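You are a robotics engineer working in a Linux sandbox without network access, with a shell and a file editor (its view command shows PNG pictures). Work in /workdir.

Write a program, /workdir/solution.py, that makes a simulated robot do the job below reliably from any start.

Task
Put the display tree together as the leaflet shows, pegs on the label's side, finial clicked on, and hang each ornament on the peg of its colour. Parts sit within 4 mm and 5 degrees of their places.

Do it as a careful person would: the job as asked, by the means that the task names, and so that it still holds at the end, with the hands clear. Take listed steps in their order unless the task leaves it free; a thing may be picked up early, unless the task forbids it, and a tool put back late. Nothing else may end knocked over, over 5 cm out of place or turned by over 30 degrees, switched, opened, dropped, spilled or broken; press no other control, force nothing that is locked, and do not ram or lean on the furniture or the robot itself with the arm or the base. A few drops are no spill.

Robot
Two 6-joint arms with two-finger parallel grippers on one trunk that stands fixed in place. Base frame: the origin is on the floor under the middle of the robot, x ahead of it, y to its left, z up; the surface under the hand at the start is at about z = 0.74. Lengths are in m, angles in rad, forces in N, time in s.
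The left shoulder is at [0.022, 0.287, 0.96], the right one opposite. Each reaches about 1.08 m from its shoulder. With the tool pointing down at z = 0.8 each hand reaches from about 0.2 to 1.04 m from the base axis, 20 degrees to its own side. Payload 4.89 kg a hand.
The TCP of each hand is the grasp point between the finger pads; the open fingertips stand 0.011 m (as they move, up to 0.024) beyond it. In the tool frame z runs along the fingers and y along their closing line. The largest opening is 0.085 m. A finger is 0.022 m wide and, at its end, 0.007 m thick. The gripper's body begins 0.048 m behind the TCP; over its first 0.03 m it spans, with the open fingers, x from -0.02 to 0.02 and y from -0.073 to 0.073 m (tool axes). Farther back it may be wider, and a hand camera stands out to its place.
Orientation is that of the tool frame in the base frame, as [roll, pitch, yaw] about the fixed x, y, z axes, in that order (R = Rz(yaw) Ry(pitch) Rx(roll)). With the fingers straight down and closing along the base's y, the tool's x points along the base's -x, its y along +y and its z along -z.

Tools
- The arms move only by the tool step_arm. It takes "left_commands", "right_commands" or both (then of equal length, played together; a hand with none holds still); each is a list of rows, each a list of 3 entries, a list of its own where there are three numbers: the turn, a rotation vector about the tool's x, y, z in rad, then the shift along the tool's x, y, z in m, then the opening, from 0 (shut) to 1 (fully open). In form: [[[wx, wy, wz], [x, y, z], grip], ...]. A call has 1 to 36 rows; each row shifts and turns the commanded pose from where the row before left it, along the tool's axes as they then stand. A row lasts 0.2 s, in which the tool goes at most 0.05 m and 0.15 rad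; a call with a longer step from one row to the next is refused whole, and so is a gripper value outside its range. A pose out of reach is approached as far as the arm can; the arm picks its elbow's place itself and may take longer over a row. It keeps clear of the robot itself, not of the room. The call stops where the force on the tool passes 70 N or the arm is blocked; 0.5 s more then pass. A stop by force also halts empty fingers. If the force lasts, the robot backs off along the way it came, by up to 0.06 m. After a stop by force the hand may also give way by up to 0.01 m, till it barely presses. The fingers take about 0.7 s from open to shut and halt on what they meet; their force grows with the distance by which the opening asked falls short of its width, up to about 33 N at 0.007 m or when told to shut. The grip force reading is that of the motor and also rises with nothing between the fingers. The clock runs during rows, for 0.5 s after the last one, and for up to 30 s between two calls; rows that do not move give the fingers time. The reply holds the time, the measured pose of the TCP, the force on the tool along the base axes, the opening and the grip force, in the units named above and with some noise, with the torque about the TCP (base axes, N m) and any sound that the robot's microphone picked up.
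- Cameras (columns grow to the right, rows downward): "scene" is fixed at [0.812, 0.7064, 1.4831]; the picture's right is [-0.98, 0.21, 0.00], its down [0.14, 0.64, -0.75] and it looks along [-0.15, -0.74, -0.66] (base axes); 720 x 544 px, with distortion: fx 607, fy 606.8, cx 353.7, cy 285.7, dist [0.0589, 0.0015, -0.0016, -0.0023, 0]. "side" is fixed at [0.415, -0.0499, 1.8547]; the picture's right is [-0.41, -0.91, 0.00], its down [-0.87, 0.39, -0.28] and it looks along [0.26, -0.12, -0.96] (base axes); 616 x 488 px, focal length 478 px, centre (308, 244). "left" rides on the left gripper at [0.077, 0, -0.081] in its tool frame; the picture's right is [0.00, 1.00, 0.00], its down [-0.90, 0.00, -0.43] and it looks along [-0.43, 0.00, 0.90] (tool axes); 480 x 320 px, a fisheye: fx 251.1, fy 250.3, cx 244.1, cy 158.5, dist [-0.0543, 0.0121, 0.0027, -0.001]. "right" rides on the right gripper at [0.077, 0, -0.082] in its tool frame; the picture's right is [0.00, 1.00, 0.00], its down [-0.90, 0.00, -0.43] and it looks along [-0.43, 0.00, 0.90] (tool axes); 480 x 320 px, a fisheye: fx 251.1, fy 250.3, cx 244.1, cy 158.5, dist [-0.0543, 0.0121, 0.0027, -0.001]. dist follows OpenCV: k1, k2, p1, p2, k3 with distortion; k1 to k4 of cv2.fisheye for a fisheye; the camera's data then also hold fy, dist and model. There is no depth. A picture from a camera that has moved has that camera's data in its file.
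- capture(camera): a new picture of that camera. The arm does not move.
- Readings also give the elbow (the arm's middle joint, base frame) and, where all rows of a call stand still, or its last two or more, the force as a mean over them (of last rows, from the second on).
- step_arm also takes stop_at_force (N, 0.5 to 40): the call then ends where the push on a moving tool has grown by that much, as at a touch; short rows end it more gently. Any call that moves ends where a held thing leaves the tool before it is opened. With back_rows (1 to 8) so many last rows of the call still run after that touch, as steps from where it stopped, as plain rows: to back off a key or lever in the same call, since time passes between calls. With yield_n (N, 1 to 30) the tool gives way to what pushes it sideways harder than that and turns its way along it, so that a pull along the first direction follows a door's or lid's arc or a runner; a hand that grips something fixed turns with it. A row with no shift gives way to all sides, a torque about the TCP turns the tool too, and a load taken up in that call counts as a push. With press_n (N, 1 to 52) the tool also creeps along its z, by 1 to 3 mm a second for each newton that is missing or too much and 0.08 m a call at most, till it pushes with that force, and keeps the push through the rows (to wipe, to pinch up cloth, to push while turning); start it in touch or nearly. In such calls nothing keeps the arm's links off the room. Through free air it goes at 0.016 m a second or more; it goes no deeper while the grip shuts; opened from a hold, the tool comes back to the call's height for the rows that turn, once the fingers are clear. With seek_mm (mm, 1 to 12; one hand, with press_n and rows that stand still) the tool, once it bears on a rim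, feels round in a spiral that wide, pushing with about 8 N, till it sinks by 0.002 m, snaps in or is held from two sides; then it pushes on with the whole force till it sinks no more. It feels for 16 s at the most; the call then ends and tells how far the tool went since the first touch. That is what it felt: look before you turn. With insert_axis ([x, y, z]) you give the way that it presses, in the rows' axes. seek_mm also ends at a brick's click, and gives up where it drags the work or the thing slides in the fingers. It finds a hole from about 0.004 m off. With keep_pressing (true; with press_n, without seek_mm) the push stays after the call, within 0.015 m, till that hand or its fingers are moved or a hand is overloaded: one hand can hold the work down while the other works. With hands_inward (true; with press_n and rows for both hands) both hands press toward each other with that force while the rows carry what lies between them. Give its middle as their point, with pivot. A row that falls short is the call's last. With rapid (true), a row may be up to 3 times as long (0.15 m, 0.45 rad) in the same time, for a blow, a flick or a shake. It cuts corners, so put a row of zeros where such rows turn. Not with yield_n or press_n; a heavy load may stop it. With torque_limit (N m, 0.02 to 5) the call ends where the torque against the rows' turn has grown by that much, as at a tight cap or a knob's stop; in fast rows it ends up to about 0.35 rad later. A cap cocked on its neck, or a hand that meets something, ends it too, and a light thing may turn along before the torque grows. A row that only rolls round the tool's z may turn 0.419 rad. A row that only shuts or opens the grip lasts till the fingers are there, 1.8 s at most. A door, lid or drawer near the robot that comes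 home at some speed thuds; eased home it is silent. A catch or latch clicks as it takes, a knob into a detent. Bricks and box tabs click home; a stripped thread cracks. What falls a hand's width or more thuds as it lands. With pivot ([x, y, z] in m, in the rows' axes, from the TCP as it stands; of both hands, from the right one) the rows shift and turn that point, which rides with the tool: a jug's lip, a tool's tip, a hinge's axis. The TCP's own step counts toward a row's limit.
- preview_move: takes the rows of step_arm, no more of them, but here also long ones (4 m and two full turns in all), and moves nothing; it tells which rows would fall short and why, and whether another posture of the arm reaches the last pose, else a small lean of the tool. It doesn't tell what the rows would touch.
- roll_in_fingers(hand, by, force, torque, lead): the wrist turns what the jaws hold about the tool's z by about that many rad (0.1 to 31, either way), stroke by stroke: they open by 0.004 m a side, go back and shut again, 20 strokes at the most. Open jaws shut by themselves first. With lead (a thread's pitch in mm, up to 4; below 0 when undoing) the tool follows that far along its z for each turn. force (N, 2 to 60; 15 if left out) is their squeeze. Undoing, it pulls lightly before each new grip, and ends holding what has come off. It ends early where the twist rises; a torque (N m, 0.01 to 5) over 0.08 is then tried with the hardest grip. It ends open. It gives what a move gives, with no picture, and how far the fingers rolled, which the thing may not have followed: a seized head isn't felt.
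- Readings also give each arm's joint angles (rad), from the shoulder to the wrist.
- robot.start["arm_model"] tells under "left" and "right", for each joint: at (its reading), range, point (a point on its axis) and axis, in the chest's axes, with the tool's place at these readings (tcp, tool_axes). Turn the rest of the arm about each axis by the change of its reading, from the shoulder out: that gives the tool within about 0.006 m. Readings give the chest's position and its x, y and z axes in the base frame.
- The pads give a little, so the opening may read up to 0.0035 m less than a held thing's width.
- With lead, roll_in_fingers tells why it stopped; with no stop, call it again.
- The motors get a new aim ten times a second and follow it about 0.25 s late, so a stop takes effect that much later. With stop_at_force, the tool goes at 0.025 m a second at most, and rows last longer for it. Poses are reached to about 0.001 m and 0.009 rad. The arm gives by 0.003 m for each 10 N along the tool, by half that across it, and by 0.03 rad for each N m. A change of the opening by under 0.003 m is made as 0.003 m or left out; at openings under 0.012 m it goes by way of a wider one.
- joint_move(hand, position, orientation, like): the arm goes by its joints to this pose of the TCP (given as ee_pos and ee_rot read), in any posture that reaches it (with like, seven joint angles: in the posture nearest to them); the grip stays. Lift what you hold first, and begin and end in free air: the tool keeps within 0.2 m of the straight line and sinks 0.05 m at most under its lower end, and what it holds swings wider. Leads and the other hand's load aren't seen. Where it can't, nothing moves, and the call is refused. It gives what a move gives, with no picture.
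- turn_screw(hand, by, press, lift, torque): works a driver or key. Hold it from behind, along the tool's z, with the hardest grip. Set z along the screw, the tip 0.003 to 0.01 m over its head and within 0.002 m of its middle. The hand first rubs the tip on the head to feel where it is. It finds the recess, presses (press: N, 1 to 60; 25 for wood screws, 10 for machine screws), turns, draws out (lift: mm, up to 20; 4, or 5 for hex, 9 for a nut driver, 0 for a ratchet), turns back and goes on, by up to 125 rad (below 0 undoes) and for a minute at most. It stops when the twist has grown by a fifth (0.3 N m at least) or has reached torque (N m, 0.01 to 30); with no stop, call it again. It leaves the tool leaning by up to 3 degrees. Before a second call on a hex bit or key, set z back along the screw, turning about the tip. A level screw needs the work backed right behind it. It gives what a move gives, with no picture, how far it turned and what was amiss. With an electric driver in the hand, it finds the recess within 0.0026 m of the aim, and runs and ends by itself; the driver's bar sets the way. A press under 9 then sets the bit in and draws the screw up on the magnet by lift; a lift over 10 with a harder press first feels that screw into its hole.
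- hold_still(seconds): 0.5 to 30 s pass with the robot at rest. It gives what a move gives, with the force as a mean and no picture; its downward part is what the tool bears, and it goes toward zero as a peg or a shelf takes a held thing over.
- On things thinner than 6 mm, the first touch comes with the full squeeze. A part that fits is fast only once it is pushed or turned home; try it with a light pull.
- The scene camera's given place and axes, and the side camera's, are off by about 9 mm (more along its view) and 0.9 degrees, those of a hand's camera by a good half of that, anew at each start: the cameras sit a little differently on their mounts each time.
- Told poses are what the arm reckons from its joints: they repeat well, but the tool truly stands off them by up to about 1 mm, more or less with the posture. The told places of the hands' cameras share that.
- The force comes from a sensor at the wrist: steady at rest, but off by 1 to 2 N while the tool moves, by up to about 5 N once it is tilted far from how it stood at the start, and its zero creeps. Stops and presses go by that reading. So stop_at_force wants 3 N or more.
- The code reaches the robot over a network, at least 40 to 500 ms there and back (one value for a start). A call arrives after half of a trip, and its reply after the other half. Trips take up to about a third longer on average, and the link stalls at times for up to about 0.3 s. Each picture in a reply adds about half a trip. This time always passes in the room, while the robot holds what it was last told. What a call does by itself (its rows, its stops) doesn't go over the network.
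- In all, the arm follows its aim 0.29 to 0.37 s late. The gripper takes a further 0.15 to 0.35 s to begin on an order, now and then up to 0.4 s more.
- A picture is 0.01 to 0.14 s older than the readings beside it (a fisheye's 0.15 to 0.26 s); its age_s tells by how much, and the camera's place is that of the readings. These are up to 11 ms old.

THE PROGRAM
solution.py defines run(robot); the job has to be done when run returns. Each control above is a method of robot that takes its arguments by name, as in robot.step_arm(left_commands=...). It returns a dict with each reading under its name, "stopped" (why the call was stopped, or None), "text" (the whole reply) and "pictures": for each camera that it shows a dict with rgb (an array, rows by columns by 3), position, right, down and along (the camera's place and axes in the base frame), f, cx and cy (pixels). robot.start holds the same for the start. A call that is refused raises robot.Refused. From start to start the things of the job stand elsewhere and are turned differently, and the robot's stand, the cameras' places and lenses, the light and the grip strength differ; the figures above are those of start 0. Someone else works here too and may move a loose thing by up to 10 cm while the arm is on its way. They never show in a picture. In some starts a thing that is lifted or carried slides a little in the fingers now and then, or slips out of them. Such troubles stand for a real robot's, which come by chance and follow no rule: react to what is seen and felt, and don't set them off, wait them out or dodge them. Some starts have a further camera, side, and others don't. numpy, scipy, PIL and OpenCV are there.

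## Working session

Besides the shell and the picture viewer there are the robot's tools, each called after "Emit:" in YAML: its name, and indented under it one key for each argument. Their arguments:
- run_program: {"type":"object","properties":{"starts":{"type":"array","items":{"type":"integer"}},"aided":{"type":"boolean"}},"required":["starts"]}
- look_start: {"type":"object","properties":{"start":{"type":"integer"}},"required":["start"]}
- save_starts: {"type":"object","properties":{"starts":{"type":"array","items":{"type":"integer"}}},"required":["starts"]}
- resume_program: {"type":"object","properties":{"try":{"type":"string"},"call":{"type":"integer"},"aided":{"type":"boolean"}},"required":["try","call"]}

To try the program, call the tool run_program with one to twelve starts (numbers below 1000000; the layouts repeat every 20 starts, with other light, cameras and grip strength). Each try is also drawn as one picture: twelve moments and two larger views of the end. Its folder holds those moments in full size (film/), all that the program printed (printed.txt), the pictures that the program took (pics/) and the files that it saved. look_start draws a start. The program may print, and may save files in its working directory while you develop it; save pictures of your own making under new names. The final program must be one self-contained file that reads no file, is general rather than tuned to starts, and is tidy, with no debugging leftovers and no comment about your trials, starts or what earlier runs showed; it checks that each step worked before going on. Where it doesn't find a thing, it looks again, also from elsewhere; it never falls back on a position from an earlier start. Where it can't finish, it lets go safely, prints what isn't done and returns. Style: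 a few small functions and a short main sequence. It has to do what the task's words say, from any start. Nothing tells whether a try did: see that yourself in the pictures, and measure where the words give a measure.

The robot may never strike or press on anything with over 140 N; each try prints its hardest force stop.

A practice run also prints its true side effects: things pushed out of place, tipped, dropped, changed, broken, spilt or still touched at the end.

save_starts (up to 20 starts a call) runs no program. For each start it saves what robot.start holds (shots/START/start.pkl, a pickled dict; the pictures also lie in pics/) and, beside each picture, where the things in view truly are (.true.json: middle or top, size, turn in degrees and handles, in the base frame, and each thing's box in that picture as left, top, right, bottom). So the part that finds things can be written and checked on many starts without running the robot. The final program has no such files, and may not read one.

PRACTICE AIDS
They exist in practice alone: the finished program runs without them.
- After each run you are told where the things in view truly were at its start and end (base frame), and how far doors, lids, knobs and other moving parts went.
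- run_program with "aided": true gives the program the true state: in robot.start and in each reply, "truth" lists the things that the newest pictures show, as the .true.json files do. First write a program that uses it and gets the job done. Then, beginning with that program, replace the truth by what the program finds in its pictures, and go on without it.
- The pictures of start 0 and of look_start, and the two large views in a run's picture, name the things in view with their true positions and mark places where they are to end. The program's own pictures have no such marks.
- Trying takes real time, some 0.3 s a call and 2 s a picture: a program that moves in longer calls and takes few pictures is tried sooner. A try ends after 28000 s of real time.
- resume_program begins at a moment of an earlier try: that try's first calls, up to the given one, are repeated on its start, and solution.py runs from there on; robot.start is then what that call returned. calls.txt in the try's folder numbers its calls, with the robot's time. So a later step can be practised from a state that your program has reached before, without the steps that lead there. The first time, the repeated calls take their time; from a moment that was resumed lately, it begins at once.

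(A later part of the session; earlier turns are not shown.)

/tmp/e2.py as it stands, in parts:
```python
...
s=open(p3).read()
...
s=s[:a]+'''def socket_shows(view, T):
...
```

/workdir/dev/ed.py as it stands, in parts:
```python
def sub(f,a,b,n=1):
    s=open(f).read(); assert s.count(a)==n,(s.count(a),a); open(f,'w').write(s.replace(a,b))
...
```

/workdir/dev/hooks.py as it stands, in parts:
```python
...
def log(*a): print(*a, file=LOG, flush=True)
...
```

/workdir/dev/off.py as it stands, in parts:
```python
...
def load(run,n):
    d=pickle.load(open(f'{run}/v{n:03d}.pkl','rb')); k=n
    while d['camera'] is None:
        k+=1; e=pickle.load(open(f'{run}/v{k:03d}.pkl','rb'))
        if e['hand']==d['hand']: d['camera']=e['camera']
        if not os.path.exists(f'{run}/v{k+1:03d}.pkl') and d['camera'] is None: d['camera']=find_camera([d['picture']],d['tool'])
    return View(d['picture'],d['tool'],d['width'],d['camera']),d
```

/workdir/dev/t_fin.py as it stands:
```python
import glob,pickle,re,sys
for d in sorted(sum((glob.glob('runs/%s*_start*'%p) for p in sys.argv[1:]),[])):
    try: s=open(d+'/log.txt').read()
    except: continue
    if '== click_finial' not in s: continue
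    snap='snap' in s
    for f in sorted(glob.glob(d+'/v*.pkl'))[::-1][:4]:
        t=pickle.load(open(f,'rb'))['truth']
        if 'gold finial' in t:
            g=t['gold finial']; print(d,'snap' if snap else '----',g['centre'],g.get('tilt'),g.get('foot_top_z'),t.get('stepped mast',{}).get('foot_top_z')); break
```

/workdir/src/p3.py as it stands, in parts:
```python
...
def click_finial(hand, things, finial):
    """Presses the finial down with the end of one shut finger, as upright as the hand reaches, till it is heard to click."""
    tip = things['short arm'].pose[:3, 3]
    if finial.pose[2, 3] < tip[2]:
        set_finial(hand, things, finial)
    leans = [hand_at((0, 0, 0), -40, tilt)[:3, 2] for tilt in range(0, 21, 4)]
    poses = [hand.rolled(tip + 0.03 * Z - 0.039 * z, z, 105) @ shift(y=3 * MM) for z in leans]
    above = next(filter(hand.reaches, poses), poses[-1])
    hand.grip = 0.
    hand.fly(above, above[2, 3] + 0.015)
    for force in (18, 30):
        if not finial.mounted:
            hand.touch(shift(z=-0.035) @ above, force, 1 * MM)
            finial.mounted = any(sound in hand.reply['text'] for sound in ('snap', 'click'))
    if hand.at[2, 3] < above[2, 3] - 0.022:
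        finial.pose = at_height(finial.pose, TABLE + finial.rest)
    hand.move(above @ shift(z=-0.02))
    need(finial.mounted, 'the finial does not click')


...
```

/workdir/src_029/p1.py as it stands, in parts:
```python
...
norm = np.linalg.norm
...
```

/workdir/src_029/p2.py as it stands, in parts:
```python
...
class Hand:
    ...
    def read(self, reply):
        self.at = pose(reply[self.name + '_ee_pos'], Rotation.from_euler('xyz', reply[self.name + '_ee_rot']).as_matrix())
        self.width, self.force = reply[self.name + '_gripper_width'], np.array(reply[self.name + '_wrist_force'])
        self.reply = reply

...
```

Emit:
run_program:
  starts: [25,56,50,44]
  aided: true

```text
start 25: the program ran to its end; ended at 959 s after 371 calls; force stops 0; side effects: none; picture: runs/031_start25/film.png
truly, at the start (base frame, m): tree foot middle [0.935, -0.055, 0.755], turned -97.0 degrees; stepped mast middle [0.805, 0.188, 0.755], turned -89.0 degrees; red ornament middle [0.663, -0.415, 0.749], turned -90.0 degrees; orange ornament middle [0.752, -0.343, 0.749], turned 66.0 degrees; yellow ornament middle [0.663, -0.334, 0.749], turned -86.0 degrees; green ornament middle [0.858, -0.457, 0.744], turned -168.0 degrees; long peg arm middle [0.722, 0.159, 0.753], turned -89.0 degrees; blue ornament middle [0.663, -0.255, 0.749], turned -91.0 degrees; purple ornament middle [0.663, -0.494, 0.749], turned -86.0 degrees; pink ornament middle [0.852, -0.278, 0.748], turned 118.0 degrees; short peg arm middle [0.648, 0.158, 0.753], turned -89.0 degrees; gold finial middle [0.775, -0.124, 0.756], turned -179.0 degrees; ornament tray middle [0.715, -0.375, 0.744], turned -90.0 degrees; stick tray middle [0.726, 0.159, 0.744], turned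 -89.0 degrees
truly, at the end (base frame, m): tree foot middle [0.775, -0.094, 0.755], turned 3.0 degrees; stepped mast middle [0.775, -0.094, 0.86], turned -87.0 degrees; red ornament middle [0.648, -0.127, 0.834], turned 10.0 degrees; orange ornament middle [0.734, -0.125, 0.834], turned 3.0 degrees; yellow ornament middle [0.82, -0.121, 0.834], turned 13.0 degrees; green ornament middle [0.906, -0.116, 0.833], turned 3.0 degrees; long peg arm middle [0.777, -0.11, 0.861], turned 3.0 degrees; blue ornament middle [0.691, -0.126, 0.923], turned 2.0 degrees; purple ornament middle [0.777, -0.121, 0.923], turned 7.0 degrees; pink ornament middle [0.863, -0.118, 0.923], turned 5.0 degrees; short peg arm middle [0.776, -0.11, 0.951], turned 3.0 degrees; gold finial middle [0.775, -0.095, 0.975], turned 152.0 degrees
The tree is done.

start 56: the program ran to its end; ended at 850 s after 327 calls; force stops 0; side effects: none; picture: runs/031_start56/film.png
truly, at the start (base frame, m): tree foot middle [0.936, -0.048, 0.755], turned -30.0 degrees; stepped mast middle [0.85, 0.254, 0.755], turned -90.0 degrees; red ornament middle [0.693, -0.377, 0.749], turned -93.0 degrees; orange ornament middle [0.792, -0.343, 0.749], turned -96.0 degrees; yellow ornament middle [0.697, -0.297, 0.749], turned -89.0 degrees; green ornament middle [0.82, -0.244, 0.749], turned 46.0 degrees; long peg arm middle [0.766, 0.225, 0.753], turned -90.0 degrees; blue ornament middle [0.701, -0.218, 0.749], turned -94.0 degrees; purple ornament middle [0.69, -0.457, 0.749], turned -89.0 degrees; pink ornament middle [0.777, -0.46, 0.749], turned -81.0 degrees; short peg arm middle [0.692, 0.225, 0.753], turned -90.0 degrees; gold finial middle [0.85, 0.095, 0.761], turned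 90.0 degrees; ornament tray middle [0.748, -0.34, 0.744], turned -93.0 degrees; stick tray middle [0.77, 0.225, 0.744], turned -90.0 degrees
truly, at the end (base frame, m): tree foot middle [0.768, -0.029, 0.755], turned 0.0 degrees; stepped mast middle [0.768, -0.03, 0.86], turned -180.0 degrees; red ornament middle [0.64, -0.057, 0.834], turned 6.0 degrees; orange ornament middle [0.726, -0.057, 0.834], turned -6.0 degrees; yellow ornament middle [0.812, -0.057, 0.834], turned -9.0 degrees; green ornament middle [0.898, -0.057, 0.833], turned 1.0 degrees; long peg arm middle [0.769, -0.046, 0.861], turned 0.0 degrees; blue ornament middle [0.682, -0.06, 0.923], turned -11.0 degrees; purple ornament middle [0.768, -0.056, 0.923], turned 4.0 degrees; pink ornament middle [0.854, -0.055, 0.923], turned 6.0 degrees; short peg arm middle [0.768, -0.045, 0.951], turned 0.0 degrees; gold finial middle [0.768, -0.03, 0.975], turned 90.0 degrees
The tree is done.

start 50: the program ran to its end; ended at 880 s after 340 calls; force stops 0; side effects: none; picture: runs/031_start50/film.png
truly, at the start (base frame, m): tree foot middle [0.823, -0.149, 0.755], turned -89.0 degrees; stepped mast middle [0.717, 0.149, 0.755], turned -89.0 degrees; red ornament middle [0.569, -0.474, 0.749], turned -90.0 degrees; orange ornament middle [0.671, -0.372, 0.749], turned -127.0 degrees; yellow ornament middle [0.569, -0.394, 0.749], turned -86.0 degrees; green ornament middle [0.797, -0.496, 0.744], turned 149.0 degrees; long peg arm middle [0.635, 0.119, 0.753], turned -89.0 degrees; blue ornament middle [0.57, -0.315, 0.749], turned -91.0 degrees; purple ornament middle [0.569, -0.554, 0.749], turned -87.0 degrees; pink ornament middle [0.652, -0.528, 0.749], turned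 -2.0 degrees; short peg arm middle [0.561, 0.117, 0.753], turned -89.0 degrees; gold finial middle [0.825, -0.011, 0.756], turned -38.0 degrees; ornament tray middle [0.622, -0.435, 0.744], turned -90.0 degrees; stick tray middle [0.638, 0.119, 0.744], turned -89.0 degrees; yellow fabric paint middle [0.66, 0.35, 0.779], turned -60.0 degrees
truly, at the end (base frame, m): tree foot middle [0.756, -0.131, 0.755], turned 1.0 degrees; stepped mast middle [0.756, -0.131, 0.86], turned -179.0 degrees; red ornament middle [0.628, -0.16, 0.834], turned 8.0 degrees; orange ornament middle [0.714, -0.161, 0.834], turned 7.0 degrees; yellow ornament middle [0.8, -0.158, 0.834], turned -2.0 degrees; green ornament middle [0.886, -0.156, 0.833], turned -12.0 degrees; long peg arm middle [0.756, -0.147, 0.861], turned 1.0 degrees; blue ornament middle [0.67, -0.161, 0.923], turned -1.0 degrees; purple ornament middle [0.756, -0.159, 0.923], turned 4.0 degrees; pink ornament middle [0.842, -0.157, 0.923], turned 3.0 degrees; short peg arm middle [0.756, -0.147, 0.951], turned 1.0 degrees; gold finial middle [0.756, -0.132, 0.975], turned -53.0 degrees; fabric paint caddy middle [0.575, 0.42, 0.753], turned -90.0 degrees
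The tree is done.

start 44: the program ran to its end; ended at 992 s after 369 calls; force stops 0; side effects: none; picture: runs/031_start44/film.png
truly, at the start (base frame, m): tree foot middle [0.868, -0.104, 0.755], turned -91.0 degrees; stepped mast middle [0.804, 0.197, 0.755], turned -89.0 degrees; red ornament middle [0.653, -0.443, 0.749], turned -87.0 degrees; orange ornament middle [0.756, -0.512, 0.749], turned 178.0 degrees; yellow ornament middle [0.649, -0.362, 0.749], turned -83.0 degrees; green ornament middle [0.736, -0.287, 0.749], turned 40.0 degrees; long peg arm middle [0.721, 0.167, 0.753], turned -89.0 degrees; blue ornament middle [0.645, -0.283, 0.749], turned -88.0 degrees; purple ornament middle [0.657, -0.522, 0.749], turned -83.0 degrees; pink ornament middle [0.844, -0.471, 0.748], turned 120.0 degrees; short peg arm middle [0.647, 0.167, 0.753], turned -89.0 degrees; gold finial middle [0.758, -0.044, 0.756], turned 166.0 degrees; ornament tray middle [0.703, -0.4, 0.744], turned -87.0 degrees; stick tray middle [0.724, 0.168, 0.744], turned -89.0 degrees
truly, at the end (base frame, m): tree foot middle [0.771, -0.085, 0.755], turned -1.0 degrees; stepped mast middle [0.771, -0.086, 0.86], turned 179.0 degrees; red ornament middle [0.641, -0.11, 0.834], turned 8.0 degrees; orange ornament middle [0.727, -0.11, 0.834], turned 13.0 degrees; yellow ornament middle [0.813, -0.114, 0.834], turned -1.0 degrees; green ornament middle [0.899, -0.115, 0.834], turned -1.0 degrees; long peg arm middle [0.77, -0.101, 0.861], turned -1.0 degrees; blue ornament middle [0.684, -0.114, 0.923], turned -12.0 degrees; purple ornament middle [0.77, -0.112, 0.923], turned 3.0 degrees; pink ornament middle [0.856, -0.115, 0.923], turned 5.0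 degrees; short peg arm middle [0.77, -0.101, 0.951], turned -1.0 degrees; gold finial middle [0.771, -0.086, 0.975], turned 153.0 degrees
Trying again: the right hand did not get through
The tree is done.
```

```bash
cd /workdir; for r in runs/031_*; do echo "--- $r"; awk '/== click_finial/{f=1} /== look_over/{f=0} f' $r/log.txt | tail -7| cut -c1-200 | sed 's/stopped in row.*/STOP/' ; done; python3 dev/t_fin.py 031; python3 dev/t_gr.py 031; grep -B7 -A3 "did not get" runs/031_start44/log.txt | cut -c1-330
```

```text
--- runs/031_start25
  912 l [775.6 -83.1 1007.8|-89.8 -44.9 180.0] off (-0.4 0.1 -0.4|0.1 -0.1 -0.2) F [1.7, -0.2, -3.8] w 28.3 roll 111
  915 l [775.7 -83.2 990.4|-89.9 -44.9 -180.0] off (5.8 0.0 -6.4|0.1 -0.1 -0.1) F [1.6, -0.1, -2.2] w 28.3 roll 111 STOP
  917 l [775.7 -83.3 990.5|-89.9 -44.9 -180.0] off  F [1.8, 0.0, -3.2] w 44.8 roll 111
  919 l [776.1 -41.4 1032.8|-89.8 -44.9 180.0] off (0.3 -0.5 0.5|0.0 0.0 -0.1) F [1.7, -0.2, -4.0] w 44.8 roll 107
  922 l [768.3 -91.3 1027.2|-101.9 -3.7 -173.3] off (0.3 -0.4 0.1|-0.4 -0.1 0.1) F [0.6, 0.0, 0.0] w 0.0 roll 105
  927 l [769.2 -90.5 1014.6|-101.9 -4.0 -172.9] off (0.8 -3.9 -22.1|0.1 0.2 0.1) F [0.6, -0.3, 1.3] w 0.0 roll 105 heard: snap STOP
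  928 l [764.7 -89.6 1046.2|-101.9 -3.4 -173.1] off (0.6 1.1 0.7|-0.1 -0.4 0.1) F [0.5, -0.2, -0.6] w 0.0 roll 105
--- runs/031_start44
  943 l [769.9 -74.7 1007.4|-90.0 -44.8 -179.8] off (-0.3 0.3 -0.5|0.2 -0.2 0.0) F [0.8, 1.9, 1.6] w 28.3 roll 111
  946 l [770.0 -74.9 991.4|-90.0 -44.8 -179.8] off (6.7 0.2 -7.2|0.2 -0.2 0.0) F [0.4, 1.2, 3.2] w 28.3 roll 111 STOP
  949 l [769.9 -74.9 991.4|-90.0 -44.8 -179.8] off  F [0.8, 1.1, 2.2] w 44.8 roll 111
  950 l [769.9 -32.9 1033.8|-90.0 -44.8 -179.8] off (0.1 -0.1 0.3|-0.0 -0.0 0.0) F [1.2, 1.8, 1.0] w 44.8 roll 106
  953 l [766.7 -86.5 1027.4|-101.6 -1.8 -176.4] off (0.6 0.0 -0.3|0.1 -0.1 0.1) F [0.5, 0.4, 0.9] w 0.0 roll 105
  959 l [765.6 -86.5 1014.2|-101.6 -1.9 -176.1] off (1.5 -0.2 -22.1|0.4 -0.0 0.1) F [-0.1, 0.8, 1.4] w 0.0 roll 105 heard: snap STOP
  961 l [766.8 -84.9 1046.5|-101.6 -1.8 -176.7] off (-0.4 -0.9 0.5|-0.2 -0.1 0.1) F [0.8, 0.2, 0.4] w 0.0 roll 105
--- runs/031_start50
  835 l [755.0 -121.6 1006.8|-89.7 -45.1 179.8] off (0.4 0.1 0.4|0.0 0.1 -0.2) F [0.5, 2.4, 1.0] w 27.6 roll 115
  838 l [754.9 -121.5 989.8|-89.7 -45.1 179.8] off (6.5 0.2 -5.8|0.0 0.1 -0.2) F [0.9, 2.0, 2.6] w 27.6 roll 115 STOP
  840 l [754.9 -121.6 989.9|-89.7 -45.1 179.8] off  F [0.8, 2.1, 1.7] w 43.7 roll 115
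  842 l [755.2 -78.5 1032.1|-89.7 -45.1 179.8] off (-0.4 -0.3 -0.3|0.0 -0.0 -0.0) F [0.9, 2.0, 1.3] w 43.7 roll 111
  844 l [749.2 -127.9 1026.9|-104.8 -3.3 -172.9] off (-0.3 -0.1 -0.1|-0.2 -0.1 0.2) F [0.9, -0.2, 0.6] w 0.0 roll 105
  850 l [750.0 -127.7 1012.7|-104.8 -3.3 -172.6] off (0.5 -3.4 -20.7|0.1 -0.1 0.2) F [1.3, -0.4, 3.2] w 0.0 roll 105 heard: snap STOP
  852 l [746.6 -126.6 1046.0|-104.3 -3.4 -172.7] off (0.2 0.3 0.6|0.1 -0.1 -0.3) F [1.1, -0.2, 0.2] w 0.0 roll 105
--- runs/031_start56
  803 l [768.5 -19.5 1008.6|-90.0 -44.9 -179.7] off (0.4 -0.1 0.3|0.3 -0.1 0.0) F [-1.9, 0.6, 0.1] w 27.8 roll 105
  806 l [768.0 -19.0 989.3|-90.0 -44.9 -179.7] off (5.0 0.4 -5.0|0.3 -0.1 0.0) F [-2.7, 0.4, 1.0] w 27.8 roll 105 STOP
  808 l [768.0 -19.0 989.3|-90.0 -44.9 -179.7] off  F [-2.9, 0.6, 0.1] w 44.4 roll 105
  810 l [767.7 23.0 1031.5|-90.0 -44.9 -179.7] off (-0.0 -0.0 0.5|-0.0 -0.0 -0.0) F [-2.1, 0.0, 0.3] w 44.4 roll 101
  813 l [765.0 -30.3 1027.9|-98.5 -0.1 179.6] off (0.3 -0.0 -0.5|-0.4 0.1 0.2) F [0.1, 0.1, 0.5] w 0.0 roll 105
  819 l [764.8 -30.0 1014.4|-98.5 -0.2 -179.8] off (0.1 0.2 -22.0|0.2 0.2 0.2) F [-0.1, -0.1, 0.3] w 0.0 roll 105 heard: snap STOP
  820 l [764.9 -29.6 1046.1|-98.0 0.2 179.6] off (-0.4 0.2 1.3|-0.4 -0.2 -0.2) F [-0.3, -0.3, -0.1] w 0.0 roll 105
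runs/031_start25 snap [0.775, -0.095, 0.975] 0 [0.959, 0.991] [0.748, 0.971]
runs/031_start44 snap [0.771, -0.086, 0.975] 0 [0.959, 0.991] [0.748, 0.971]
runs/031_start50 snap [0.756, -0.132, 0.975] 0 [0.959, 0.991] [0.748, 0.971]
runs/031_start56 snap [0.768, -0.03, 0.975] 0 [0.959, 0.991] [0.748, 0.971]
('disc', -12) 1 Fz med 3.6 max 3.6 rise med 2.0 bad []
('disc', 0) 3 Fz med -0.5 max 3.2 rise med 0.1 bad []
('disc', 12) 21 Fz med 2.5 max 4.7 rise med 0.6 bad []
('disc', 24) 5 Fz med 5.3 max 7.3 rise med 1.4 bad []
('ring', 24) 1 Fz med 3.4 max 3.4 rise med 1.4 bad []
      fit v44 orange [755.9 -504.5 752.8|-92.2 -1.4 -0.0] moved (-0.0 1.2 -1.2|-0.1 -1.4 -1.1) q 0.88 TRUE [0.756, -0.512, 0.749] yaw 178.0 tilt 0 z [0.745, 0.754]
  447 r [762.8 -497.3 781.1|-132.0 -12.9 -179.3] off (-0.7 -0.5 1.5|-0.2 -0.2 -0.3) F [0.7, 1.5, -0.6] w 58.5 roll -61
      fit v45 orange [756.3 -504.1 753.0|-92.0 -1.5 -0.4] moved (-0.4 0.4 0.2|-0.4 -0.1 0.1) q 0.82 TRUE [0.756, -0.512, 0.749] yaw 178.0 tilt 0 z [0.745, 0.754]
  450 r [763.6 -497.5 766.3|-131.9 -13.6 -179.6] off (-0.4 -1.1 1.5|-0.2 0.2 -0.3) F [0.2, 1.2, -1.1] w 58.5 roll -61
  452 r [763.5 -496.6 768.3|-131.9 -13.4 -179.5] off  F [-0.8, 2.0, 3.6] w 47.9 roll -61
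  454 r [763.3 -496.7 806.4|-132.0 -13.3 -179.3] off (-0.8 -0.3 1.3|0.0 -0.1 -0.2) F [0.2, 2.2, -1.0] w 47.9 roll -61
  457 r [736.6 -410.7 809.2|169.1 -9.3 180.0] off (-31.5 -23.2 -31.8|5.3 -2.6 -28.6) F [0.8, 1.3, -0.9] w 12.3 roll 0 stopped in row 12 (right hand): the held thing left the tool; the commanded pose is now the measured one
!! the right hand did not get through
  459 r [736.6 -410.8 809.1|169.2 -9.3 180.0] off  F [1.2, 1.3, -1.1] w 0.0 roll 0
  461 r [736.6 -410.8 809.1|169.2 -9.3 180.0] off  F [0.9, 1.2, -1.1] w 44.8 roll 0
  463 r [741.4 -411.7 869.2|169.2 -9.3 180.0] off (0.0 -0.1 -0.4|0.0 0.0 -0.1) F [0.7, 2.0, -1.3] w 44.8 roll 0
```

View /workdir/runs/031_start50/film.png

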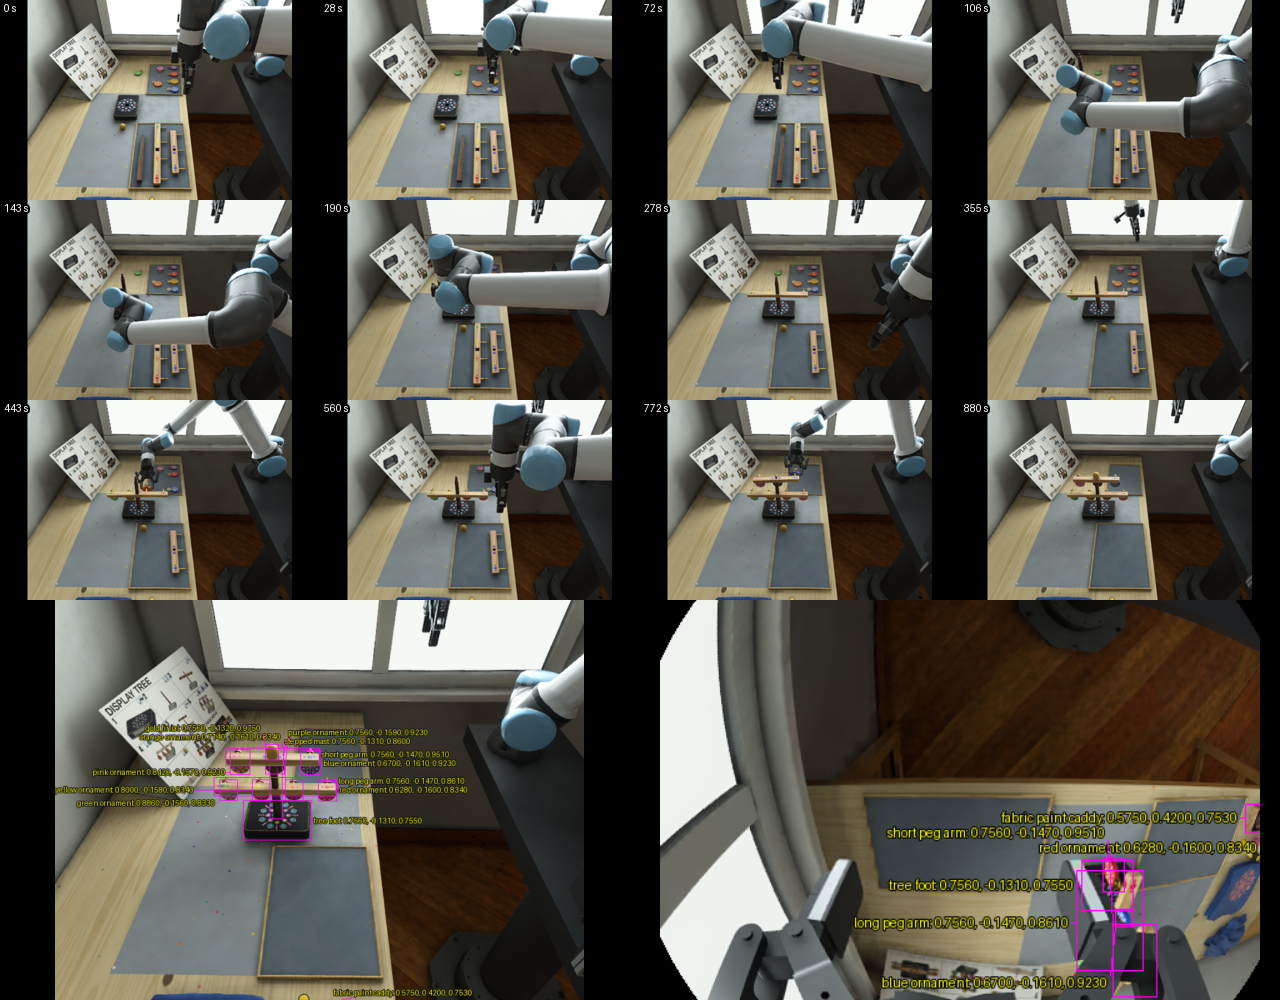

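```bash
cd /workdir; cat > /tmp/e.py <<'E'
exec(open('dev/ed.py').read())
sub(p3,'''            finial.mounted = any(sound in hand.reply['text'] for sound in ('snap', 'click'))
''','''            finial.mounted = 'snap' in hand.reply['text'] and 'pop' not in hand.reply['text']
''')
E
python3 /tmp/e.py; cat >> dev/hooks.py <<'E'
_run = run
def run(robot):
    _run(robot)
    t = {}
    for cam in ('right', 'scene'):
        t.update({k['name']: k for k in robot.capture(camera=cam).get('truth', [])})
    pickle.dump(t, open('end.pkl', 'wb'))
E
cat > dev/verdict.py <<'E'
import glob,pickle,sys,re
import numpy as np
W=lambda a:(a+180)%360-180
for d in sorted(sum((glob.glob('runs/%s*_start*'%p) for p in sys.argv[1:]),[])):
    try: t=pickle.load(open(d+'/end.pkl','rb')); s=open(d+'/log.txt').read()
    except Exception as e: print(d,'no data'); continue
    try:
        f=t['tree foot']; a=np.radians(f['yaw']); R=np.array([[np.cos(a),np.sin(a),0],[-np.sin(a),np.cos(a),0],[0,0,1]])
        rel=lambda n:R@(np.array(t[n]['centre'])-[*f['centre'][:2],0])*1e3
        out=[];ok=True
        for n,p in (('stepped mast',(0,0,860)),('long peg arm',(0,-15.5,861)),('short peg arm',(0,-15.5,951)),('gold finial',(0,0,975))):
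            e=np.linalg.norm(rel(n)-p); yaw=W(t[n]['yaw']-f['yaw']) if 'arm' in n else 0; tilt=t[n]['tilt']-(90 if 'mast' in n and t[n]['tilt']>45 else 0)
            out.append('%s %.1fmm y%d t%d'%(n.split()[-1 if 'arm' not in n else 0],e,yaw,tilt)); ok&=e<4 and np.hypot(yaw,tilt)<5
        ok&=t['gold finial']['foot_top_z'][0]<0.9595 and 'snap' in s and 'pop' not in s
        ys=[]
        for c,x,z in (('green',129,834),('yellow',43,834),('orange',-43,834),('red',-129,834),('pink',86,923),('purple',0,923),('blue',-86,923)):
            r=rel(c+' ornament'); ok&=abs(r[0]-x)<8 and abs(r[2]-z)<3 and -40<r[1]<-17; ys.append(int(-r[1]))
        print(d[5:],'OK ' if ok else 'BAD',' | '.join(out),ys,'thuds',s.count('thud'),'slips',s.count('left the tool'))
    except KeyError as e: print(d,'missing',e)
E
./build.sh src/p1.py src/p2.py src/p3.py dev/hooks.py; rm -rf src_031; cp -r src src_031
```

```text
1296 solution.py
```

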